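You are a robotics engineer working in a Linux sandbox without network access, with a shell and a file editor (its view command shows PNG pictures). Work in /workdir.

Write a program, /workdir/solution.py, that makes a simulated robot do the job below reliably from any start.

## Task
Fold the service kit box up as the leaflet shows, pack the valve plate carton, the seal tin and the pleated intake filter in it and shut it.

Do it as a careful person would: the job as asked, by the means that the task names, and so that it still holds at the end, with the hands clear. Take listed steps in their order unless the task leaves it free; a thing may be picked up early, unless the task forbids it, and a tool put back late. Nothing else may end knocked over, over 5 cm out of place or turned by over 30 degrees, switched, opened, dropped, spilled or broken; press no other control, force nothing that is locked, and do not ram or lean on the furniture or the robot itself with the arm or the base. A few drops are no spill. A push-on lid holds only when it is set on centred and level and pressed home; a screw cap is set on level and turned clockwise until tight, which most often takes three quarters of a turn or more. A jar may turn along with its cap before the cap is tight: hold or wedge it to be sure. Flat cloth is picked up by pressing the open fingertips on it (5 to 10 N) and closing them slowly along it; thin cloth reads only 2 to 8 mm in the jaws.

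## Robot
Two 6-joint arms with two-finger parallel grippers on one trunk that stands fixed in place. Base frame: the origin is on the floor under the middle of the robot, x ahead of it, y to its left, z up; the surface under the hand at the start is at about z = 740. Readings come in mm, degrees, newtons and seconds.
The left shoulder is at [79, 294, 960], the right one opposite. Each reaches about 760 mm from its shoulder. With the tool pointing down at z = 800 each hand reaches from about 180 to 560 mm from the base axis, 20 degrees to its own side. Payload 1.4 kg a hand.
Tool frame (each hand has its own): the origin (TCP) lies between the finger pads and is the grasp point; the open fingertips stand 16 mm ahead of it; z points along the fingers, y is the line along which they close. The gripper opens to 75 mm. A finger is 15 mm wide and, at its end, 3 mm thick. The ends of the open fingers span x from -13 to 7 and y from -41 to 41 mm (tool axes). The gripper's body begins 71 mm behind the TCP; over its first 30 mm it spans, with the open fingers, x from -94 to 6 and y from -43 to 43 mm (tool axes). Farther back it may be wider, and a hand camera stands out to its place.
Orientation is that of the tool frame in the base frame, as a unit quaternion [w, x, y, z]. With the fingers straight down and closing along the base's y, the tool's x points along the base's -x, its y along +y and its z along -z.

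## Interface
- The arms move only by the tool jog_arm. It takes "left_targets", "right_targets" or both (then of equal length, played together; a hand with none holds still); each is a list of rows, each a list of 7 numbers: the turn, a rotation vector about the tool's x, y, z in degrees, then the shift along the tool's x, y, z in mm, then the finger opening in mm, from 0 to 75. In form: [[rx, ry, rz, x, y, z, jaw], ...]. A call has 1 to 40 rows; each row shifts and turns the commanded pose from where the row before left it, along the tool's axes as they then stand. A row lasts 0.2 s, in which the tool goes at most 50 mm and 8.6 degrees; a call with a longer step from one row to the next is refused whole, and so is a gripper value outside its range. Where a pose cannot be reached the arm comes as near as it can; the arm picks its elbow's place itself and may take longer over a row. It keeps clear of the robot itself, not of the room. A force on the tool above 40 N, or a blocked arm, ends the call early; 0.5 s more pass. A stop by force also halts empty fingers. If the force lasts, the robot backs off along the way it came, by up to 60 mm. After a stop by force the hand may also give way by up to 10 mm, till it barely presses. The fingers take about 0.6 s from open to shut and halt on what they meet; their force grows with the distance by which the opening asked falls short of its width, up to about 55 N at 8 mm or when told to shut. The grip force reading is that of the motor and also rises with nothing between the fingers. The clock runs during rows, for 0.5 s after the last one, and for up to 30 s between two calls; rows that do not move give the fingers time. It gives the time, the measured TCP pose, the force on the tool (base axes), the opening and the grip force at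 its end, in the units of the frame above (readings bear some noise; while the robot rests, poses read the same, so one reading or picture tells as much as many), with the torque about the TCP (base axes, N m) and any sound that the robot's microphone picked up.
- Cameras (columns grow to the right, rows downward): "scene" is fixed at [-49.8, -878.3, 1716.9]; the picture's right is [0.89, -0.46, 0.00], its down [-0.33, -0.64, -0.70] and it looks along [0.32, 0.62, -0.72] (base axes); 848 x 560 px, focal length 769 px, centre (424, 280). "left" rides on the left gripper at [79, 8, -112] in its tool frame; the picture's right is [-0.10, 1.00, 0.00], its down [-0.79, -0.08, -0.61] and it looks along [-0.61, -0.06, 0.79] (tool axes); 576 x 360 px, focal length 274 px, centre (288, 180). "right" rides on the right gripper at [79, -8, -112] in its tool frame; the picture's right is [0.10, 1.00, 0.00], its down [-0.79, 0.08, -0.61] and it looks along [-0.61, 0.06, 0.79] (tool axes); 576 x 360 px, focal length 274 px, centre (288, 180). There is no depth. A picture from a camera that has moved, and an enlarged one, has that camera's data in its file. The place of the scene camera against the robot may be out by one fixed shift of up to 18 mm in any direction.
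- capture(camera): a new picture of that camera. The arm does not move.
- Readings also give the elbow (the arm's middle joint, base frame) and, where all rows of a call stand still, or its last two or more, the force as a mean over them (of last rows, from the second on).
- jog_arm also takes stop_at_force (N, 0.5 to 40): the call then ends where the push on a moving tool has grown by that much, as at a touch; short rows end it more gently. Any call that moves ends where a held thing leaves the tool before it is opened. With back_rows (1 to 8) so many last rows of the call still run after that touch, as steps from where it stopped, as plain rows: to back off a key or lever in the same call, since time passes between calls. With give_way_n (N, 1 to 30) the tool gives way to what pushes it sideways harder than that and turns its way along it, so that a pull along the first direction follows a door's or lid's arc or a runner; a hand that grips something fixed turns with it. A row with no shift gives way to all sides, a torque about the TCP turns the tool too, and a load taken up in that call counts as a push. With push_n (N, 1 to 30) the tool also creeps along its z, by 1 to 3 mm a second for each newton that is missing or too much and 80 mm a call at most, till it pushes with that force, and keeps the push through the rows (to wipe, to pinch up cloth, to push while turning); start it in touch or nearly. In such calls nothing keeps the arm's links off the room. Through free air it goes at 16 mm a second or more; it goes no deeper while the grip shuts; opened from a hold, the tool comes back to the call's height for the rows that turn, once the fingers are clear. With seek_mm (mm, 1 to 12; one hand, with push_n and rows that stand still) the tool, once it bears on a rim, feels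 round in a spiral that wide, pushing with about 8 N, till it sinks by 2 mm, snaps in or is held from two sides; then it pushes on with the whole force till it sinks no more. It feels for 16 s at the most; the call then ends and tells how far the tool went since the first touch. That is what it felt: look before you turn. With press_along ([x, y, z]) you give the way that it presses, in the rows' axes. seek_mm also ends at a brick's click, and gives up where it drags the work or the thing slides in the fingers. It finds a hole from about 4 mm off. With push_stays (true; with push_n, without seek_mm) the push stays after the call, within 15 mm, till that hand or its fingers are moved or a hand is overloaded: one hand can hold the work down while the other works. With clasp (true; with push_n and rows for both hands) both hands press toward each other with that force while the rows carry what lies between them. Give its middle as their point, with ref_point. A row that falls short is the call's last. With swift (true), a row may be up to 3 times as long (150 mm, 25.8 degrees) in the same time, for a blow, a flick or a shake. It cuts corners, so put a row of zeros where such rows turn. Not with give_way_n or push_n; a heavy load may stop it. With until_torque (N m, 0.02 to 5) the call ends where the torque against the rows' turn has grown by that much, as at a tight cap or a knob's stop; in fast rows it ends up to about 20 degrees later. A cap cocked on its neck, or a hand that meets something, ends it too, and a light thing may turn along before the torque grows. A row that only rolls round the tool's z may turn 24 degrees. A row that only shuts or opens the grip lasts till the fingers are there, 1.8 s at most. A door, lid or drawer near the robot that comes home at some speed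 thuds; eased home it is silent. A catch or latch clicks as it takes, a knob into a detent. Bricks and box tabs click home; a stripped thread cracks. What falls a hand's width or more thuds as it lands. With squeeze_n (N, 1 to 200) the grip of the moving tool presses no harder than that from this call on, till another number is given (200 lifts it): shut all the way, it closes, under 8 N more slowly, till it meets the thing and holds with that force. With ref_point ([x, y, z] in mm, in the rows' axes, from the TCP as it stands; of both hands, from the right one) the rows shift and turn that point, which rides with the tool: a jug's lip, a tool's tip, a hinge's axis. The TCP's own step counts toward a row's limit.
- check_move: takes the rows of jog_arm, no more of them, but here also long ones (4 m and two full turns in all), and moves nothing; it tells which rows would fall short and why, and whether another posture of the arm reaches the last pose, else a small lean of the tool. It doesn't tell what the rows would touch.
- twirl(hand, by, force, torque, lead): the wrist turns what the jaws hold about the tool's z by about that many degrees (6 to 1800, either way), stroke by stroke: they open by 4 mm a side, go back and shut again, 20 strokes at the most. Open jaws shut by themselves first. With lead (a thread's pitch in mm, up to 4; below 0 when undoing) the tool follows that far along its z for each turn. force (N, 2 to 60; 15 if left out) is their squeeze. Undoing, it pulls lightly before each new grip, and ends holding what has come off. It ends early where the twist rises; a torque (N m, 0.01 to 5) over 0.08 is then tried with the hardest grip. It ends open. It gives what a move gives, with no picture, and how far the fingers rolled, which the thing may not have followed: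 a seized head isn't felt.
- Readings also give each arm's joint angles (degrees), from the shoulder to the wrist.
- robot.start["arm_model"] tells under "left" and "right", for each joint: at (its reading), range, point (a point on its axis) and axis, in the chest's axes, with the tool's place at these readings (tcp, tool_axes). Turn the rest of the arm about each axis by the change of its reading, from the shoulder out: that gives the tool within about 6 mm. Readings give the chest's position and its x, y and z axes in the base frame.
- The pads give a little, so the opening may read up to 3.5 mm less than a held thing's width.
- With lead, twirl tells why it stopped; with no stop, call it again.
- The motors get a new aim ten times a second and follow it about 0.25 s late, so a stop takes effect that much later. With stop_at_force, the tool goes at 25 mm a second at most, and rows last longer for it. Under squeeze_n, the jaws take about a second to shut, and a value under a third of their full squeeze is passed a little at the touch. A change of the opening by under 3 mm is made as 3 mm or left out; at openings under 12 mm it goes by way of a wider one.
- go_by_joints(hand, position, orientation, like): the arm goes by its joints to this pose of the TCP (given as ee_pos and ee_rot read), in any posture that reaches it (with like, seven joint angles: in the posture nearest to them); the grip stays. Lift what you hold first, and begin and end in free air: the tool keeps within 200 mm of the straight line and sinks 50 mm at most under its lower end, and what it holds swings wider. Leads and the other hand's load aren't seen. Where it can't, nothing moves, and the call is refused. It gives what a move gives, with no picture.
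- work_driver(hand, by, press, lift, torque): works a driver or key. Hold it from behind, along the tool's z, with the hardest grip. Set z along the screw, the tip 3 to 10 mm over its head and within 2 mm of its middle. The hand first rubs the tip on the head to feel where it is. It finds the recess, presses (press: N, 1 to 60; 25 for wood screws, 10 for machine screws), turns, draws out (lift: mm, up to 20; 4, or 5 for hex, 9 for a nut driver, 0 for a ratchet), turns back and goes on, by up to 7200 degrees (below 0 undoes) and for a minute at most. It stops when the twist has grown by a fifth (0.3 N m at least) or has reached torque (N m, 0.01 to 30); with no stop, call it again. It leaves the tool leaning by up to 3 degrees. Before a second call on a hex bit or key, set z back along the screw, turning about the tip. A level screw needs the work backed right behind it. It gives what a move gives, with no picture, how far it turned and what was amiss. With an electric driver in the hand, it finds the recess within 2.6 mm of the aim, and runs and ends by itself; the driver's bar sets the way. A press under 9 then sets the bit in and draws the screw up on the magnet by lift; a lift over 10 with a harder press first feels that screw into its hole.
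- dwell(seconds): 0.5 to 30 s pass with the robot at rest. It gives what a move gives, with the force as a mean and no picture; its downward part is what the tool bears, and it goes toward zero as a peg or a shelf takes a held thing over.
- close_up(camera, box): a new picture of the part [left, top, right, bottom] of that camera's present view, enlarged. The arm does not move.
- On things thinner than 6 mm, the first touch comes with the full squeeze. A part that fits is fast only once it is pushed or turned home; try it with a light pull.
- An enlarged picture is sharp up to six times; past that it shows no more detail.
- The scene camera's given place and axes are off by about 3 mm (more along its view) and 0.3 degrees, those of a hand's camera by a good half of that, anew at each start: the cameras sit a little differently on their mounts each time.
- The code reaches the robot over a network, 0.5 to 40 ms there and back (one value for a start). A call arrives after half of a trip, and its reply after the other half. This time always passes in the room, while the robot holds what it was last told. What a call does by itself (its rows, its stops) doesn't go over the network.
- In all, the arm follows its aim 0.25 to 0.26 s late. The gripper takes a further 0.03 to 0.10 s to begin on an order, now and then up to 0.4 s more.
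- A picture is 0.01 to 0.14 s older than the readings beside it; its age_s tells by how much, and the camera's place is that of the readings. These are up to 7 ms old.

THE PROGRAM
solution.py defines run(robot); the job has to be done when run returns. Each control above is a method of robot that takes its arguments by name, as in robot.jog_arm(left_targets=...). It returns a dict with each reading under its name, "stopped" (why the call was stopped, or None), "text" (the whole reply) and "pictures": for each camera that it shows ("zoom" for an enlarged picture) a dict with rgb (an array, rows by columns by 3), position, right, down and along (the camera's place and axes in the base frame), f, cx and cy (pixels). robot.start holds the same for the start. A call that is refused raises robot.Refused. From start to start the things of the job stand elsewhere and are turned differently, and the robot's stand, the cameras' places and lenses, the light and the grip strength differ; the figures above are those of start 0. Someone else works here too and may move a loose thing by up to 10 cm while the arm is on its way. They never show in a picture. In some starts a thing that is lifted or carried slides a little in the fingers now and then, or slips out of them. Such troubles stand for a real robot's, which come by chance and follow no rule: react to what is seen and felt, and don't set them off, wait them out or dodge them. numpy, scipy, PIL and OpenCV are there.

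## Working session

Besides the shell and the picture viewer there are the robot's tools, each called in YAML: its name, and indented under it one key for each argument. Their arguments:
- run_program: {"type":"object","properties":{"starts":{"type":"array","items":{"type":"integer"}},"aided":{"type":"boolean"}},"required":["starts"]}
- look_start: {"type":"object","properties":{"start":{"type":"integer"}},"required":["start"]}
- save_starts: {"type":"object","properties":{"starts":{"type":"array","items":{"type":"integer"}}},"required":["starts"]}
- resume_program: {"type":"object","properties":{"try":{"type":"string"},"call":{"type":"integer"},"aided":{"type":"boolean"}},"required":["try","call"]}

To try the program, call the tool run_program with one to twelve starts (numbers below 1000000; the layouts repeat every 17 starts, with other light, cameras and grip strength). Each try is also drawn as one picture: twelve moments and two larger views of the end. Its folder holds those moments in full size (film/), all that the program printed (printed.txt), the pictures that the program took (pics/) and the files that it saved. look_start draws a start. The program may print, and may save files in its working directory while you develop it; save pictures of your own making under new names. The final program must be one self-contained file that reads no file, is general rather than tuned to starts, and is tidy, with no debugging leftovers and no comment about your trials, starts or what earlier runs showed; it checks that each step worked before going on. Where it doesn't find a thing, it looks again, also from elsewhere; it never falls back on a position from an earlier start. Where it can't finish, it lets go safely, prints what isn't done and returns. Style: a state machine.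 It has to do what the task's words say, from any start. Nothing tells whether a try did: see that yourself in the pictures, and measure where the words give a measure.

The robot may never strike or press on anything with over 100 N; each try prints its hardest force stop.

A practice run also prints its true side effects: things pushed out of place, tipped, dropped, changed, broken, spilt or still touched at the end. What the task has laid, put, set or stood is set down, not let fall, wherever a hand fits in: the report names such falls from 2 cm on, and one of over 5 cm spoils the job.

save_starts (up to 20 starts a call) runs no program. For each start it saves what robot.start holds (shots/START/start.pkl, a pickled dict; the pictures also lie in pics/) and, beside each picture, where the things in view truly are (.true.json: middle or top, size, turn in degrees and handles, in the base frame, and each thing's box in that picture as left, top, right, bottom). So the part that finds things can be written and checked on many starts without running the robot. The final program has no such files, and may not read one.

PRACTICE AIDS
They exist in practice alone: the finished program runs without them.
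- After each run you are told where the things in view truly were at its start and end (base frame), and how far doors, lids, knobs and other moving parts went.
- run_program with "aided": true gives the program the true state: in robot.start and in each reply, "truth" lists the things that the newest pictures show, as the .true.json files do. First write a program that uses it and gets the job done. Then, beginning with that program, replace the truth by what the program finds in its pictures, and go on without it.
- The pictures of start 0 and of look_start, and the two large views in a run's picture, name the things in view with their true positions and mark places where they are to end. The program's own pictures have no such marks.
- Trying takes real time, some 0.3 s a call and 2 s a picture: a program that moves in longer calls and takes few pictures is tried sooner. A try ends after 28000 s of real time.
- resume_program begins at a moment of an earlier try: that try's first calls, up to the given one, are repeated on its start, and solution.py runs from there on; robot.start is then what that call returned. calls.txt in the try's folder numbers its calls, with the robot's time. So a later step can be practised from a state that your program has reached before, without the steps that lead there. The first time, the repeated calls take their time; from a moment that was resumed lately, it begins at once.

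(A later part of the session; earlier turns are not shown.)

View /workdir/v/m.png

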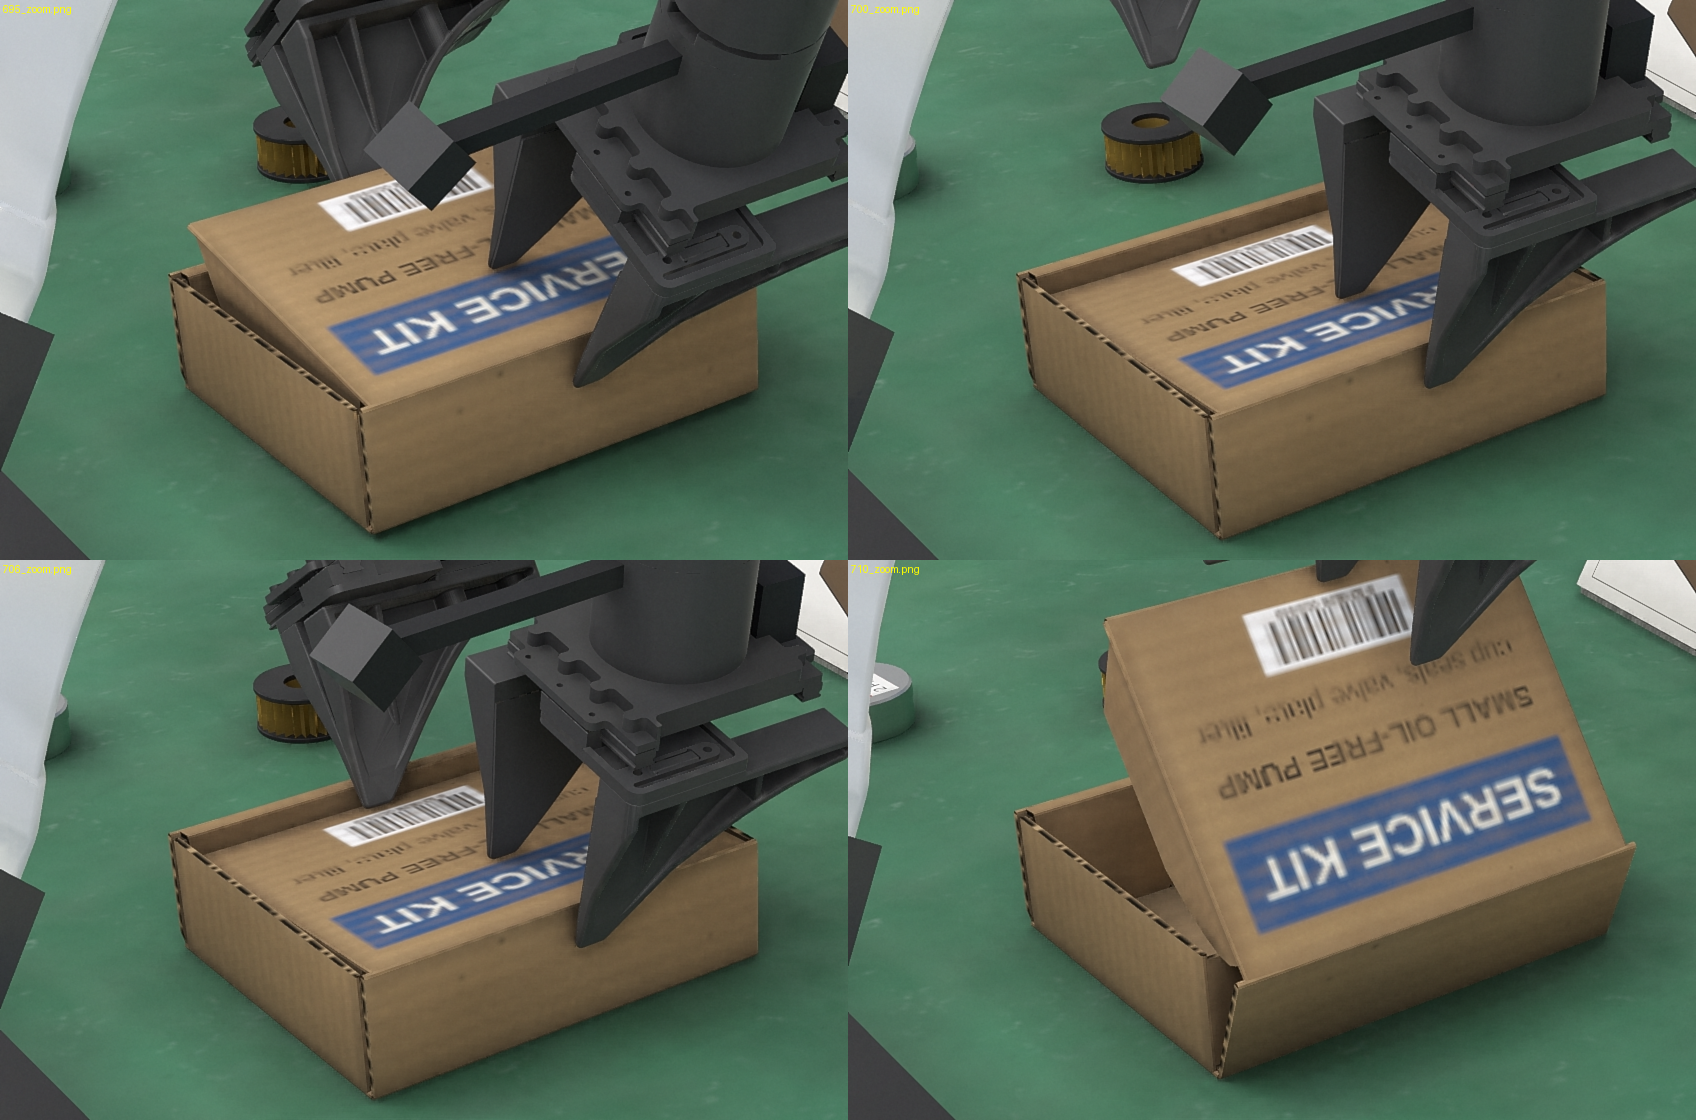

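```bash
cd /workdir && ls && wc -l dev/*.py && cat solution.py
```

```text
bak
dev
mont.py
pics
runs
shots
solution.py
start0
v
  118 dev/card.py
  151 dev/core.py
   67 dev/dbg.py
   42 dev/dry.py
    8 dev/jl.py
  184 dev/job.py
    9 dev/lg.py
  107 dev/lib.py
   29 dev/off.py
  141 dev/rig.py
   15 dev/sv.py
    8 dev/t1.py
   14 dev/t2.py
   15 dev/t3.py
   18 dev/t4.py
   21 dev/t5.py
  947 total
import sys; sys.path.insert(0,'/workdir/dev')
from dbg import *
def run(robot): develop(robot,main,'066',590)
def main(j,g):
    j.park('right'); g.cheat(); j.pin('left'); j.shut()
```

```bash
cd /workdir && cat dev/lib.py dev/card.py
```

```text
import re, numpy as np, pickle, math, time, copy
from scipy.spatial.transform import Rotation as Rot
np.set_printoptions(precision=1,suppress=True,linewidth=160)
def unit(v): v=np.asarray(v,float); return v/np.linalg.norm(v)
def rv(v): return Rot.from_rotvec(np.radians(v)).as_matrix()
def tov(R): return np.degrees(Rot.from_matrix(R).as_rotvec())
def pose(R,p):
    T=np.eye(4); T[:3,:3]=R; T[:3,3]=p; return T
def inv(T): return pose(T[:3,:3].T,-T[:3,:3].T@T[:3,3])
def ap(T,p): return np.asarray(p,float)@T[:3,:3].T+T[:3,3]
def axes(z,x):
    z=unit(z); x=np.asarray(x,float); x=unit(x-z*(x@z)); return np.column_stack([x,np.cross(z,x),z])
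def reading(r,h):
    w,x,y,z=r[h+'_ee_rot']; return pose(Rot.from_quat([x,y,z,w]).as_matrix(),r[h+'_ee_pos'])
def lerp(A,B,t): return pose(A[:3,:3]@rv(t*tov(A[:3,:3].T@B[:3,:3])),A[:3,3]+t*(B[:3,3]-A[:3,3]))
def at(R,tip,off=(0,0,16)): return pose(R,np.asarray(tip,float)-R@np.asarray(off,float))
def shift(T,d): return pose(T[:3,:3],T[:3,3]+d)
IDX=[0,1,3,4,5,6]
class Kin:
    def __init__(s,start,h):
        m=start['arm_model'][h]; c=np.array(start['chest position'])
        s.q0=np.array(m['at'])[IDX]; s.P=np.array(m['point'])[IDX]+c
        s.A=np.array([unit(m['axis'][i]) for i in IDX]); s.lim=np.array(m['range'])[IDX]
        s.T0=pose(Rot.from_matrix(np.array(m['tool_axes']).T).as_matrix(),np.array(m['tcp'])+c)
    def fk(s,q,jac=False):
        M=np.eye(4); P=[];A=[]
        for i in range(6):
            P.append(ap(M,s.P[i])); A.append(M[:3,:3]@s.A[i])
            a=s.A[i]; t=math.radians(q[i]-s.q0[i]); K=np.array([[0,-a[2],a[1]],[a[2],0,-a[0]],[-a[1],a[0],0]])
            R=np.eye(3)+math.sin(t)*K+(1-math.cos(t))*K@K
            M=M@pose(R,s.P[i]-R@s.P[i])
        T=M@s.T0
        if not jac: return T
        P=np.array(P);A=np.array(A)
        return T,np.vstack([np.cross(A,T[:3,3]-P).T,A.T]),P
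    def ik(s,T,q=None,n=40,slack=0):
        q=np.array(s.q0 if q is None else q,float)
        for i in range(n):
            F,J,_=s.fk(q,True); e=np.r_[T[:3,3]-F[:3,3],200*np.radians(tov(T[:3,:3]@F[:3,:3].T))]
            if np.linalg.norm(e)<0.05: break
            J=J*np.array([1,1,1,200,200,200])[:,None]
            d=np.degrees(np.linalg.solve(J.T@J+100*np.eye(6),J.T@e)); d*=min(1,20/abs(d).max())
            q=np.clip(q+d,s.lim[:,0]+slack,s.lim[:,1]+slack)
        return q,np.linalg.norm(e)
H=('left','right')
class Bot:
    def __init__(s,robot,cmd=None):
        s.r=robot; s.last=robot.start; s.log=[]
        s.cmd={h:reading(robot.start,h) for h in H} if cmd is None else cmd
        s.jaw={h:75. if robot.start[h+'_finger_gap']>70 else robot.start[h+'_finger_gap'] for h in H}
        s.truth={}; s.note(robot.start,'start',None)
    def note(s,r,what,arg):
        for t in r.get('truth',[]): s.truth[t['name'].replace('service kit box ','')]=t
        s.log.append((what,arg,{k:v for k,v in r.items() if k not in('pictures',)},{h:s.cmd[h].copy() for h in H}))
        if 'left_ee_pos' in r: s.last=r
        return r
    def save(s): pickle.dump(s.log,open('log.pkl','wb'))
    def T(s,h): return reading(s.last,h)
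    def F(s,h): return np.array(s.last[h+'_force'])
    def q(s,h): return np.array(s.last[h+'_joint angles'])[IDX]
    def go(s,left=None,right=None,v=25,w=7,jaw=None,hold=0,**kw):
        W={h:([p] if isinstance(p,np.ndarray) else list(p)) for h,p in (('left',left),('right',right)) if p is not None}
        jaw=jaw or {}
        for h in jaw: W.setdefault(h,[s.cmd[h]])
        n=max(len(p) for p in W.values()); path={h:[] for h in W}; cur={h:s.cmd[h] for h in W}
        for i in range(n):
            nxt={h:W[h][min(i,len(W[h])-1)] for h in W}
            k=max(1,*[math.ceil(max(np.linalg.norm(nxt[h][:3,3]-cur[h][:3,3])/v,np.linalg.norm(tov(cur[h][:3,:3].T@nxt[h][:3,:3]))/w)-1e-6) for h in W])
            for h in W: path[h]+=[lerp(cur[h],nxt[h],(j+1)/k) for j in range(k)]
            cur=nxt
        for h in W: path[h]+=[cur[h]]*hold
        s.jaw.update(jaw); N=len(next(iter(path.values())))
        for a in range(0,N,40):
            rows={}
            for h in W:
                rr=[]
                for T in path[h][a:a+40]:
                    D=inv(s.cmd[h])@T; rr.append([*map(float,tov(D[:3,:3])),*map(float,D[:3,3]),float(s.jaw[h])]); s.cmd[h]=T
                rows[h+'_targets']=rr
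            r=s.r.jog_arm(**rows,**kw); s.note(r,'jog',(rows,kw))
            if r['stopped']:
                print('STOPPED',r['stopped'])
                for h in W: s.cmd[h]=s.T(h)
                break
            m=re.findall(r'(left|right) hand out of reach.*?row (\d+)(.*)',r['text'])
            if m:
                print('SHORT',m); k=min(int(x[1]) for x in m)
                for h in W: s.cmd[h]=path[h][a+k-1]
                break
        return r
    def snap(s,cam,box=None,name=None):
        r=s.r.capture(camera=cam) if box is None else s.r.close_up(camera=cam,box=[int(b) for b in box])
        s.note(r,'pic',(cam,box)); return next(iter(r['pictures'].values()))
    def zoom(s,p,half=120,cam='scene'):
        c=s.r.start['pictures'][cam] if not hasattr(s,'scene') else s.scene
        u=proj(c,p); k=half*c['f']/np.linalg.norm(np.array(p)-c['position'])
        x=np.clip(u[0],k*1.5,848-k*1.5); y=np.clip(u[1],k,560-k)
        return s.snap(cam,[x-k*1.5,y-k,x+k*1.5,y+k])
    def box(s):
        t=s.truth['service kit box']; return pose(rv([0,0,t['yaw']]),[t['centre'][0],t['centre'][1],740.])
    def angles(s): return ' '.join(f"{''.join(w[0] for w in n.split()) if ' ' in n else n}={t['now']:.0f}" for n,t in sorted(s.truth.items()) if 'now' in t and abs(t['now'])>0.6)
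    def show(s,tag,h):
        t=s.truth.get('service kit box',{}); B=s.box() if t else np.eye(4); T=s.T(h)
        print(f"{tag:8s} n={len(s.log)-1} tip",ap(inv(B),ap(T,[0,0,16])),'cmd-read',B[:3,:3].T@(ap(s.cmd[h],[0,0,16])-ap(T,[0,0,16])),'F',B[:3,:3].T@s.F(h),'gap',s.last[h+'_finger_gap'],'box',t.get('centre'),t.get('yaw'),t.get('tilt'),s.angles())
def proj(c,p):
    d=np.asarray(p,float)-c['position']; z=d@c['along']
    return np.stack([c['cx']+c['f']*(d@c['right'])/z,c['cy']+c['f']*(d@c['down'])/z],-1)
from lib import *
import cv2
THICK=3.0
def mirror(half): return half+[(-x,y) for x,y in half[::-1]]
def flip(p): return [(-x,y) for x,y in p[::-1]]
SIDE=[(86.5,-68.2),(135,-68.2),(135,68.2),(86.5,68.2)]
FEAR=[(90,-68.2),(90,-127),(123.3,-127),(133.2,-107.2),(133.2,-68.2)]
BEAR=[(90,68.2),(133.2,68.2),(133.2,105),(123.3,124.8),(90,124.8)]
WING=[(82,127),(91,128.7),(98.5,134),(106.5,143),(114.5,155),(122.3,171),(122.3,232.3),(82,248)]
# name: parent, point on crease, axis, outline (counter-clockwise, flat blank)
PANELS={
 'base':(None,(0,0),(1,0),mirror([(86.5,-71.6),(86.5,71.6)])),
 'front':('base',(0,-71.6),(-1,0),mirror([(87.8,-119.6),(87.8,-71.6)])),
 'top':('front',(0,-119.6),(-1,0),mirror([(84.5,-126.6),(84.5,-119.6)])),
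 'inner':('top',(0,-126.6),(-1,0),mirror([(30,-172),(32,-175),(63,-175),(65,-172),(81,-172),(84.3,-126.6)])),
 'back':('base',(0,71.6),(1,0),mirror([(87,71.6),(87,120.5)])),
 'lid':('back',(0,119.7),(1,0),mirror([(83,119.7),(83,254.5)])),
 'flap':('lid',(0,252.4),(1,0),mirror([(78,252.4),(65.6,294.2)])),
 'side+':('base',(86.5,0),(0,-1),SIDE),'side-':('base',(-86.5,0),(0,1),flip(SIDE)),
 'fear+':('side+',(111,-68.2),(-1,0),FEAR),'fear-':('side-',(-111,-68.2),(-1,0),flip(FEAR)),
 'bear+':('side+',(111,68.2),(1,0),BEAR),'bear-':('side-',(-111,68.2),(1,0),flip(BEAR)),
 'wing+':('lid',(82,186),(0,-1),WING),'wing-':('lid',(-82,186),(0,1),flip(WING))}
TRUE={'front':'front wall','top':'wall top','inner':'inner wall','back':'back wall','lid':'lid','flap':'lid flap','side+':'right side','side-':'left side','fear+':'right front ear','fear-':'left front ear','bear+':'right back ear','bear-':'left back ear','wing+':'right lid wing','wing-':'left lid wing'}
def frames(ang):
    F={}
    for n,(par,p,a,_) in PANELS.items():
        if par is None: F[n]=np.eye(4); continue
        R=rv(np.array([*a,0.])*ang.get(n,0)); p=np.array([*p,THICK/2]); F[n]=F[par]@pose(R,p-R@p)
    return F
def _samples():
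    S={}
    for n,(_,_,_,poly) in PANELS.items():
        poly=np.array(poly,float); P=[];D=[]
        for a,b in zip(poly,np.roll(poly,-1,0)):
            L=np.linalg.norm(b-a); k=int(L/4)
            for i in range(k): P.append(a+(b-a)*(i+.5)/k); D.append((b-a)/L)
        S[n]=np.c_[P,np.zeros(len(P))],np.c_[D,np.zeros(len(P))]
    return S
SAMPLES=_samples()
def campose(c): return pose(Rot.from_matrix(np.column_stack([c['right'],c['down'],c['along']])).as_matrix(),c['position'])
def pix(c,P): z=np.maximum(P[...,2:],5); return P[...,:2]/z*c['f']+[c['cx']-.5,c['cy']-.5]
def mask(c,M,ang,names=PANELS):
    F=frames(ang); m=np.zeros(c['rgb'].shape[:2],'u1')
    for n in names:
        poly=np.array(PANELS[n][3],float); T=M@F[n]
        q=[np.round(np.clip(pix(c,ap(T,np.c_[poly,np.full(len(poly),z)])),-4000,4000)*16).astype('i4') for z in (0,THICK)]
        for a in q: cv2.fillPoly(m,[a],255,shift=4)
        for i in range(len(poly)): cv2.fillConvexPoly(m,np.array([q[0][i-1],q[0][i],q[1][i],q[1][i-1]]),255,shift=4)
    return m
def look_up(im,u):
    u=np.asarray(u,'f4'); sh=u.shape[:-1]; u=u.reshape(len(u),-1,2)
    return cv2.remap(im,u[...,0],u[...,1],cv2.INTER_LINEAR,borderMode=cv2.BORDER_CONSTANT).reshape(sh)
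def colours(c):
    if 'mat' not in c:
        im=cv2.GaussianBlur(c['rgb'].astype('f4'),(0,0),.8); r,g,b=im.transpose(2,0,1); s=r+g+b+15
        gr=(g-r)/s; rb=(r-b)/s
        c['mat']=np.clip((gr-.015)/.08,0,1)
        c['card']=np.clip((-gr-.02)/.03,0,1)*np.clip((rb-.07)/.04,0,1)
        c['gr']=g-r
    return c['mat'],c['card']
def outline(c,M,ang):
    """model edge points on the silhouette: panel names, local points, pixels, outward normals"""
    F=frames(ang); m=mask(c,M,ang); N=[];P=[];U=[];V=[]
    for n,(p,d) in SAMPLES.items():
        T=M@F[n]; lo,hi=pix(c,ap(T,p)),pix(c,ap(T,p+[0,0,THICK])); t=pix(c,ap(T,p+d))-lo
        t/=np.linalg.norm(t,axis=1,keepdims=True)+1e-9; nr=np.c_[t[:,1],-t[:,0]]
        for sg in (1,-1):
            v=sg*nr; up=((hi-lo)*v).sum(1)>0; u=np.where(up[:,None],hi,lo)
            ok=(look_up(m,u+2*v)<60)&(look_up(m,u+4*v)<60)&(look_up(m,u-1.5*v)>128)&(ap(T,p)[:,2]>20)
            ok&=(u>3).all(1)&(u<np.array(m.shape[::-1])-4).all(1)
            N+=[n]*ok.sum(); P.append((p+up[:,None]*[0,0,THICK])[ok]); U.append(u[ok]); V.append(v[ok])
    return np.array(N),np.vstack(P),np.vstack(U),np.vstack(V)
def seek_edges(c,U,V,reach):
    mat,card=colours(c); k=4; s=np.arange(-reach-k-3,reach+k+1,1.0); u=U[:,None]+s[None,:,None]*V[:,None]
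    A,C=look_up(mat,u),look_up(card,u); cs=lambda X:np.c_[np.zeros(len(X)),np.cumsum(X,1)]
    A,C=cs(A),cs(C); i=np.arange(k+3,len(s)-k+1)
    sc=((A[:,i+k]-A[:,i])-(A[:,i]-A[:,i-k]))/k
    sc=sc*np.clip((C[:,i]-C[:,i-k-3])/2.5,0,1); off=s[i]-.5
    j=(sc-.25*np.abs(off)/reach).argmax(1); good=sc[np.arange(len(U)),j]>.5; d=off[j]
    t=np.arange(-3,3.1,.5); G=look_up(c['gr'],U[:,None]+(d[:,None]+t)[...,None]*V[:,None])
    g=np.maximum(np.diff(G,axis=1),0)**2+1e-9
    return d+(g*(t[1:]-.25)).sum(1)/g.sum(1),good
PIV=np.array([0,0,150.])
def nudge(x): R=rv(x[:3]); return pose(R,PIV-R@PIV+x[3:6])
def nudge_of(D): return np.r_[tov(D[:3,:3]),ap(D,PIV)-PIV]
def fit(c,M0,ang,free=None,prior=np.diag([16.]*3+[100.]*3),reaches=(30,18,10,6,4,3)):
    """M: box frame -> camera frame. prior: camera turn (deg) / shift (mm) about M0"""
    free=free or {}; names=list(free); a0=np.array([ang.get(n,0.) for n in names]); ang=dict(ang)
    S=np.diag(np.r_[np.zeros(6),[free[n]**2 for n in names]]); S[:6,:6]=prior; W=np.linalg.inv(S); x=np.zeros(len(S))
    def state(x): return nudge(x)@M0,{**ang,**dict(zip(names,a0+x[6:]))}
    for reach in reaches:
        M,an=state(x); N,P,U,V=outline(c,M,an)
        if len(N)<10: return M,an,0,99,S
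        d,good=seek_edges(c,U,V,reach); N,P,U,V,d=N[good],P[good],U[good],V[good],d[good]
        if len(N)<10: return M,an,0,99,S
        tgt=U+d[:,None]*V; groups=[(n,N==n) for n in set(N)]
        def res(x):
            M,an=state(x); F=frames(an); Q=np.zeros_like(P)
            for n,k in groups: Q[k]=ap(M@F[n],P[k])
            return ((pix(c,Q)-tgt)*V).sum(1)
        for it in range(3):
            r=res(x); J=np.array([(res(x+.01*e)-r)/.01 for e in np.eye(len(x))]).T
            s=max(.6,reach/5); w=1/(1+(r/s)**2)/(3*s)**2
            Hs=J.T@(w[:,None]*J)+W; x=x-np.linalg.solve(Hs,J.T@(w*r)+W@x)
    r=res(x); M,an=state(x)
    return M,an,int((abs(r)<1.5).sum()),float(np.median(abs(r))),np.linalg.inv(Hs)
def family(name): return [name]+[m for n,v in PANELS.items() if v[0]==name for m in family(n)]
def swing(c,M,ang,name,angles=np.arange(0,112,3)):
    """The angle of one crease at which its panels cover the most card and the least mat."""
    mat,card=colours(c); own=family(name); gain=(card-mat)*(mask(c,M,ang,[n for n in PANELS if n not in own])==0)
    score=np.array([gain[mask(c,M,{**ang,name:a},own)>0].sum() for a in angles])
    return float(angles[(score-.002*np.ptp(score)*abs(angles-ang.get(name,0))/3).argmax()])
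def draw(c,M,ang,k=1,col=(255,255,0)):
    im=cv2.resize((255*(c['rgb']/255.)**.7).astype('u1'),None,fx=k,fy=k,interpolation=cv2.INTER_CUBIC); F=frames(ang)
    for n,v in PANELS.items():
        p=np.array(v[3],float); u=(pix(c,ap(M@F[n],np.c_[p,np.full(len(p),THICK)]))+.5)*k-.5
        cv2.polylines(im,[np.round(np.clip(u,-4000,4000)*16).astype('i4')],True,col,1,cv2.LINE_AA,4)
    return im
```

```bash
cd /workdir && cat dev/rig.py
```

```text
from card import *
class Trouble(Exception):
    """A step did not go as planned."""
SERVO=np.array([80,80,80,10,10,10.])
TIP=np.array([0,0,16.]); TABLE=740.; SAG=.6
class Way:
    def __init__(s,T,force=(0,0,0),jaw=None,pt=TIP): s.T=T; s.force=np.array(force,float); s.jaw=jaw; s.pt=np.array(pt,float)
class Arm:
    def __init__(s,start,h):
        s.kin=Kin(start,h); s.cmd=reading(start,h); s.q=s.kin.ik(s.cmd)[0]; s.sent=s.q.copy(); s.want=s.q.copy(); s.q_seen=s.q.copy()
        s.mount=inv(s.cmd)@campose(start['pictures'][h]) if h in start['pictures'] else None
        s.jaw=75.; s.force=np.zeros(3); s.pt=TIP; s.sense=np.zeros(6); s.off=np.zeros(6); s.longer=3.
        s.band=np.array([[.25,1.3,.3,.4,.55,.6],[.25,1.2,1.1,.4,.55,.6]])
    def fk(s,q): return s.kin.fk(q+s.off)@pose(np.eye(3),[0,0,s.longer])
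    def halt(s,r,h): s.cmd=reading(r,h); s.sent=s.q.copy(); s.want=s.q.copy(); s.force=np.zeros(3)
    def now(s): return s.fk(s.q)
    def aim(s): return s.fk(s.want)
    def ik(s,T,seed=None):
        q,err=s.kin.ik(T@pose(np.eye(3),[0,0,-s.longer]),(s.want if seed is None else seed)+s.off,slack=s.off)
        return q-s.off,err
    def order(s,q,force,pt):
        """Joint aims that bring the soft joints to q against their friction and a push."""
        s.sense=np.clip(s.sense+(q-s.want)*5,-1,1); s.want=q
        T,J,_=s.kin.fk(q+s.off,True); load=np.degrees((J[:3].T@force+J[3:].T@np.cross(T[:3,:3]@pt,force))/1000/SERVO)
        return np.clip(q+load+s.sense*s.band.mean(0)+(s.band[0]-s.band[1])/2,s.kin.lim[:,0]+.5,s.kin.lim[:,1]-.5)
class Rig:
    WANDER=np.array([.25,.3,.4,.6,.3,.6])
    def __init__(s,robot):
        s.robot=robot; s.last=robot.start; s.arm={h:Arm(robot.start,h) for h in H}; s.heard=''
        s.x=np.zeros(27); s.P=np.diag(np.r_[np.tile(np.r_[[1.5,2.5,3,3.5,2,4],s.WANDER],2),100,100,30]**2); s.ang={}; s.sd={}
    def call(s,name,**kw):
        r=getattr(s.robot,name)(**kw)
        if 'left_ee_pos' in r:
            s.last=r
            for h,a in s.arm.items(): a.q=a.kin.ik(reading(r,h),np.array(r[h+'_joint angles'])[IDX])[0]
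        s.heard+=' '.join(re.findall(r'click\w*|thud\w*',r['text']))
        return r
    def box(s,x=None):
        x=s.x if x is None else x; return pose(rv([0,0,x[26]]),[x[24],x[25],TABLE])
    def loosen(s,mm,deg): s.P[24:,24:]+=np.diag([mm**2,mm**2,deg**2])
    def gap(s,h): return s.last[h+'_finger_gap']
    def move(s,plan,speed=25,turn=6,rest=0,joints=False,**kw):
        plan={h:(p if isinstance(p,list) else [p]) for h,p in plan.items()}
        cur={h:Way(s.arm[h].aim(),s.arm[h].force,s.arm[h].jaw,s.arm[h].pt) for h in plan}; q={h:s.arm[h].want for h in plan}; path=[]
        for i in range(max(map(len,plan.values()))):
            nxt={h:copy.copy(p[min(i,len(p)-1)]) for h,p in plan.items()}; q0=dict(q); n=1
            for h,w in nxt.items():
                c=cur[h]; w.jaw=c.jaw if w.jaw is None else w.jaw
                n=max(n,np.linalg.norm(w.T[:3,3]-c.T[:3,3])/speed,np.linalg.norm(tov(c.T[:3,:3].T@w.T[:3,:3]))/turn,np.linalg.norm(w.force-c.force)/5)
            if joints:
                end={h:s.reach(h,w.T,None) for h,w in nxt.items()}; n=max(n,*[abs(end[h]-q0[h]).max()/turn/1.3 for h in nxt])
            n=math.ceil(n-1e-6)
            for t in np.arange(1,n+1)/n:
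                row={}
                for h,w in nxt.items():
                    c=cur[h]; q[h]=q0[h]+t*(end[h]-q0[h]) if joints else s.reach(h,lerp(c.T,w.T,t),q[h])
                    row[h]=(q[h],c.force+t*(w.force-c.force),w.pt,w.jaw if min(w.jaw,c.jaw)==0 else c.jaw+t*(w.jaw-c.jaw))
                path.append(row)
            cur=nxt
        steps=[{h:(s.arm[h].order(*r[:3]),r[3]) for h,r in row.items()} for row in path]
        for h,w in cur.items(): s.arm[h].force,s.arm[h].pt=w.force,w.pt
        return s.play(steps+steps[-1:]*rest,rest>1,**kw)
    def grip(s,h,jaw,squeeze=200):
        s.arm[h].jaw=jaw; r=s.call('jog_arm',**{h+'_targets':[[0]*6+[float(jaw)]]},squeeze_n=squeeze)
        if r['stopped']: s.arm[h].halt(r,h); raise Trouble(r['stopped'])
    def reach(s,h,T,seed):
        a=s.arm[h]
        if seed is None:
            d=T[:3,3]-a.kin.P[0]; az=np.degrees(np.arctan2(d[1],d[0])); seed=np.array([az,35,75,60,90,0.])
        q,err=a.ik(T,seed)
        if err>8: raise Trouble(f'the {h} hand cannot reach {T[:3,3].round()}')
        return q
    def easy(s,h,T):
        """Whether the arm reaches T with something to spare at every joint."""
        try: q=s.reach(h,T,None)
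        except Trouble: return False
        lim=s.arm[h].kin.lim; return min((q-lim[:,0]).min(),(lim[:,1]-q).min())>3 and q[2]>28
    def play(s,steps,learn=False,**kw):
        before={h:s.arm[h].q.copy() for h in steps[0]}; prev={h:s.arm[h].cmd for h in before}; rows=[]
        for step in steps:
            T={h:s.arm[h].kin.fk(step[h][0]) for h in before}
            n=max(1,*[math.ceil(max(np.linalg.norm(T[h][:3,3]-prev[h][:3,3])/49,np.linalg.norm(tov(prev[h][:3,:3].T@T[h][:3,:3]))/8.5)) for h in T])
            rows+=[{h:(lerp(prev[h],T[h],(j+1)/n),step[h][1]) for h in T} for j in range(n)]; prev=T
        for i in range(0,len(rows),40):
            part=rows[i:i+40]; targets={}
            for h in before:
                chain=[s.arm[h].cmd]+[row[h][0] for row in part]; deltas=[inv(A)@B for A,B in zip(chain,chain[1:])]
                targets[h+'_targets']=[[*map(float,tov(D[:3,:3])),*map(float,D[:3,3]),float(np.clip(row[h][1],0,75))] for D,row in zip(deltas,part)]
            r=s.call('jog_arm',**targets,**kw)
            short=re.findall(r'(left|right) hand out of reach.*?row (\d+)',r['text'])
            done=part[min(int(n) for _,n in short)-1 if short else -1]
            for h in before:
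                a=s.arm[h]; a.cmd,a.jaw=done[h]; a.sent=a.kin.ik(a.cmd,a.q)[0]
                if r['stopped'] or short: a.want=a.q.copy(); a.force=np.zeros(3)
                if r['stopped'] or h in dict(short): a.cmd=reading(r,h); a.sent=a.q.copy()
            if r['stopped'] or short: raise Trouble(r['stopped'] or re.search(r'.*out of reach.*',r['text'])[0])
        for h in before:
            a=s.arm[h]; lag,went=a.sent-a.q,a.q-before[h]
            for j in range(6):
                if learn and not a.force.any() and abs(went[j])>.3 and went[j]*a.sense[j]>.99*abs(went[j]) and abs(lag[j])<(2.2 if j in(1,2) else 1.2):
                    side=int(went[j]<0); a.band[side,j]+=.4*(lag[j]*np.sign(went[j])-a.band[side,j])
    def settle(s,h,tol=1.5,tries=3):
        a=s.arm[h]
        for _ in range(tries):
            if np.linalg.norm(ap(a.now(),a.pt)-ap(a.aim(),a.pt))<tol: return
            e=a.want-a.q; sg=np.sign(e); band=np.where(e>0,a.band[0],a.band[1]); big=abs(e)>np.array([.08,.08,.08,.15,.15,.4])
            q=np.where((a.sent-a.q)*sg>band-.2,a.sent+np.clip(e,-1,1),a.want+sg*band); a.sense=np.where(big,sg,a.sense)
            s.play([{h:(np.where(big,q,a.sent),a.jaw)}]*2,True)
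    def miss(s,h):
        """How far the working point is from its aim; the readings run ahead of a loaded fingertip."""
        a=s.arm[h]; return ap(a.aim(),a.pt)-ap(a.now(),a.pt)+SAG*a.force
    def track(s,h,way,limit=12,tries=1,tol=2,speed=6):
        """Go to way under an unknown load: what the point fell short by is added to the push."""
        a=s.arm[h]
        for i in range(tries):
            T,J,_=a.kin.fk(a.want+a.off,True); J=J[:3]+np.cross(J[3:].T,T[:3,:3]@a.pt).T; e=s.miss(h)
            if i and np.linalg.norm(e)<tol: return
            force=a.force+.7*np.linalg.solve(J/SERVO@J.T/1000,e)+(0 if i else way.force)
            s.move({h:Way(way.T,force*min(1,limit/(np.linalg.norm(force)+1e-6)),way.jaw,way.pt)},speed=speed,turn=5)
    def picture(s,cam): return s.call('capture',camera=cam)['pictures'][cam]
    def see(s,h,c=None,free=None,scan=None):
        free={**s.sd,**(free or {})}; c=s.picture(h) if c is None else c; a=s.arm[h]; o=12*H.index(h); q=a.kin.ik(campose(c)@inv(a.mount),a.q)[0]
        rho=np.exp(-abs(q-a.q_seen)/25-np.linalg.norm(q-a.q_seen)/60); a.q_seen=q; e=slice(o+6,o+12)
        s.x[e]*=rho; s.P[e]*=rho[:,None]; s.P[:,e]*=rho; s.P[e,e]+=np.diag((1-rho**2)*s.WANDER**2)
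        view=lambda x:inv(a.kin.fk(q+x[o:o+6]+x[e])@a.mount)@s.box(x)
        def slope(x): Mi=inv(view(x)); return np.array([nudge_of(view(x+.01*d)@Mi)/.01 for d in np.eye(27)]).T
        G=slope(s.x); S=G@s.P@G.T+np.diag([.05]*3+[.3]*3)**2; M0=view(s.x)
        sd=c['f']*np.sqrt(np.radians(1)**2*(S[0,0]+S[1,1])+(S[3,3]+S[4,4])/200**2)
        if scan: s.ang[scan]=swing(c,M0,s.ang,scan); free[scan]=5
        M,an,n,err,cov=fit(c,M0,s.ang,free,S,[k for k in (30,18,10) if k<3*sd or k==10]+[6,4,3])
        ok=n>=30 and err<.6
        if ok:
            x=s.x.copy(); Rm=np.linalg.inv(np.linalg.inv(cov[:6,:6])-.999*np.linalg.inv(S)); z=nudge_of(M@inv(M0)); z=z+Rm@np.linalg.solve(S,z)
            for it in range(3):
                G=slope(x); K=s.P@G.T@np.linalg.inv(G@s.P@G.T+Rm+np.diag([.05]*3+[.3]*3)**2)
                x=s.x+K@(z-nudge_of(view(x)@inv(M0))+G@(x-s.x))
            s.x=x; s.P=s.P-K@G@s.P; s.P=(s.P+s.P.T)/2; s.ang.update(an)
            s.sd.update({n:min(free[n],max(1.5,2*cov[6+i,6+i]**.5)) for i,n in enumerate(free)})
        for k,g in enumerate(H): s.arm[g].off=s.x[12*k:12*k+6]+s.x[12*k+6:12*k+12]
        s.fitted=(h,n,round(err,2),nudge_of(M@inv(M0)),{k:round(an[k]) for k in free or {}})
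        return ok
```

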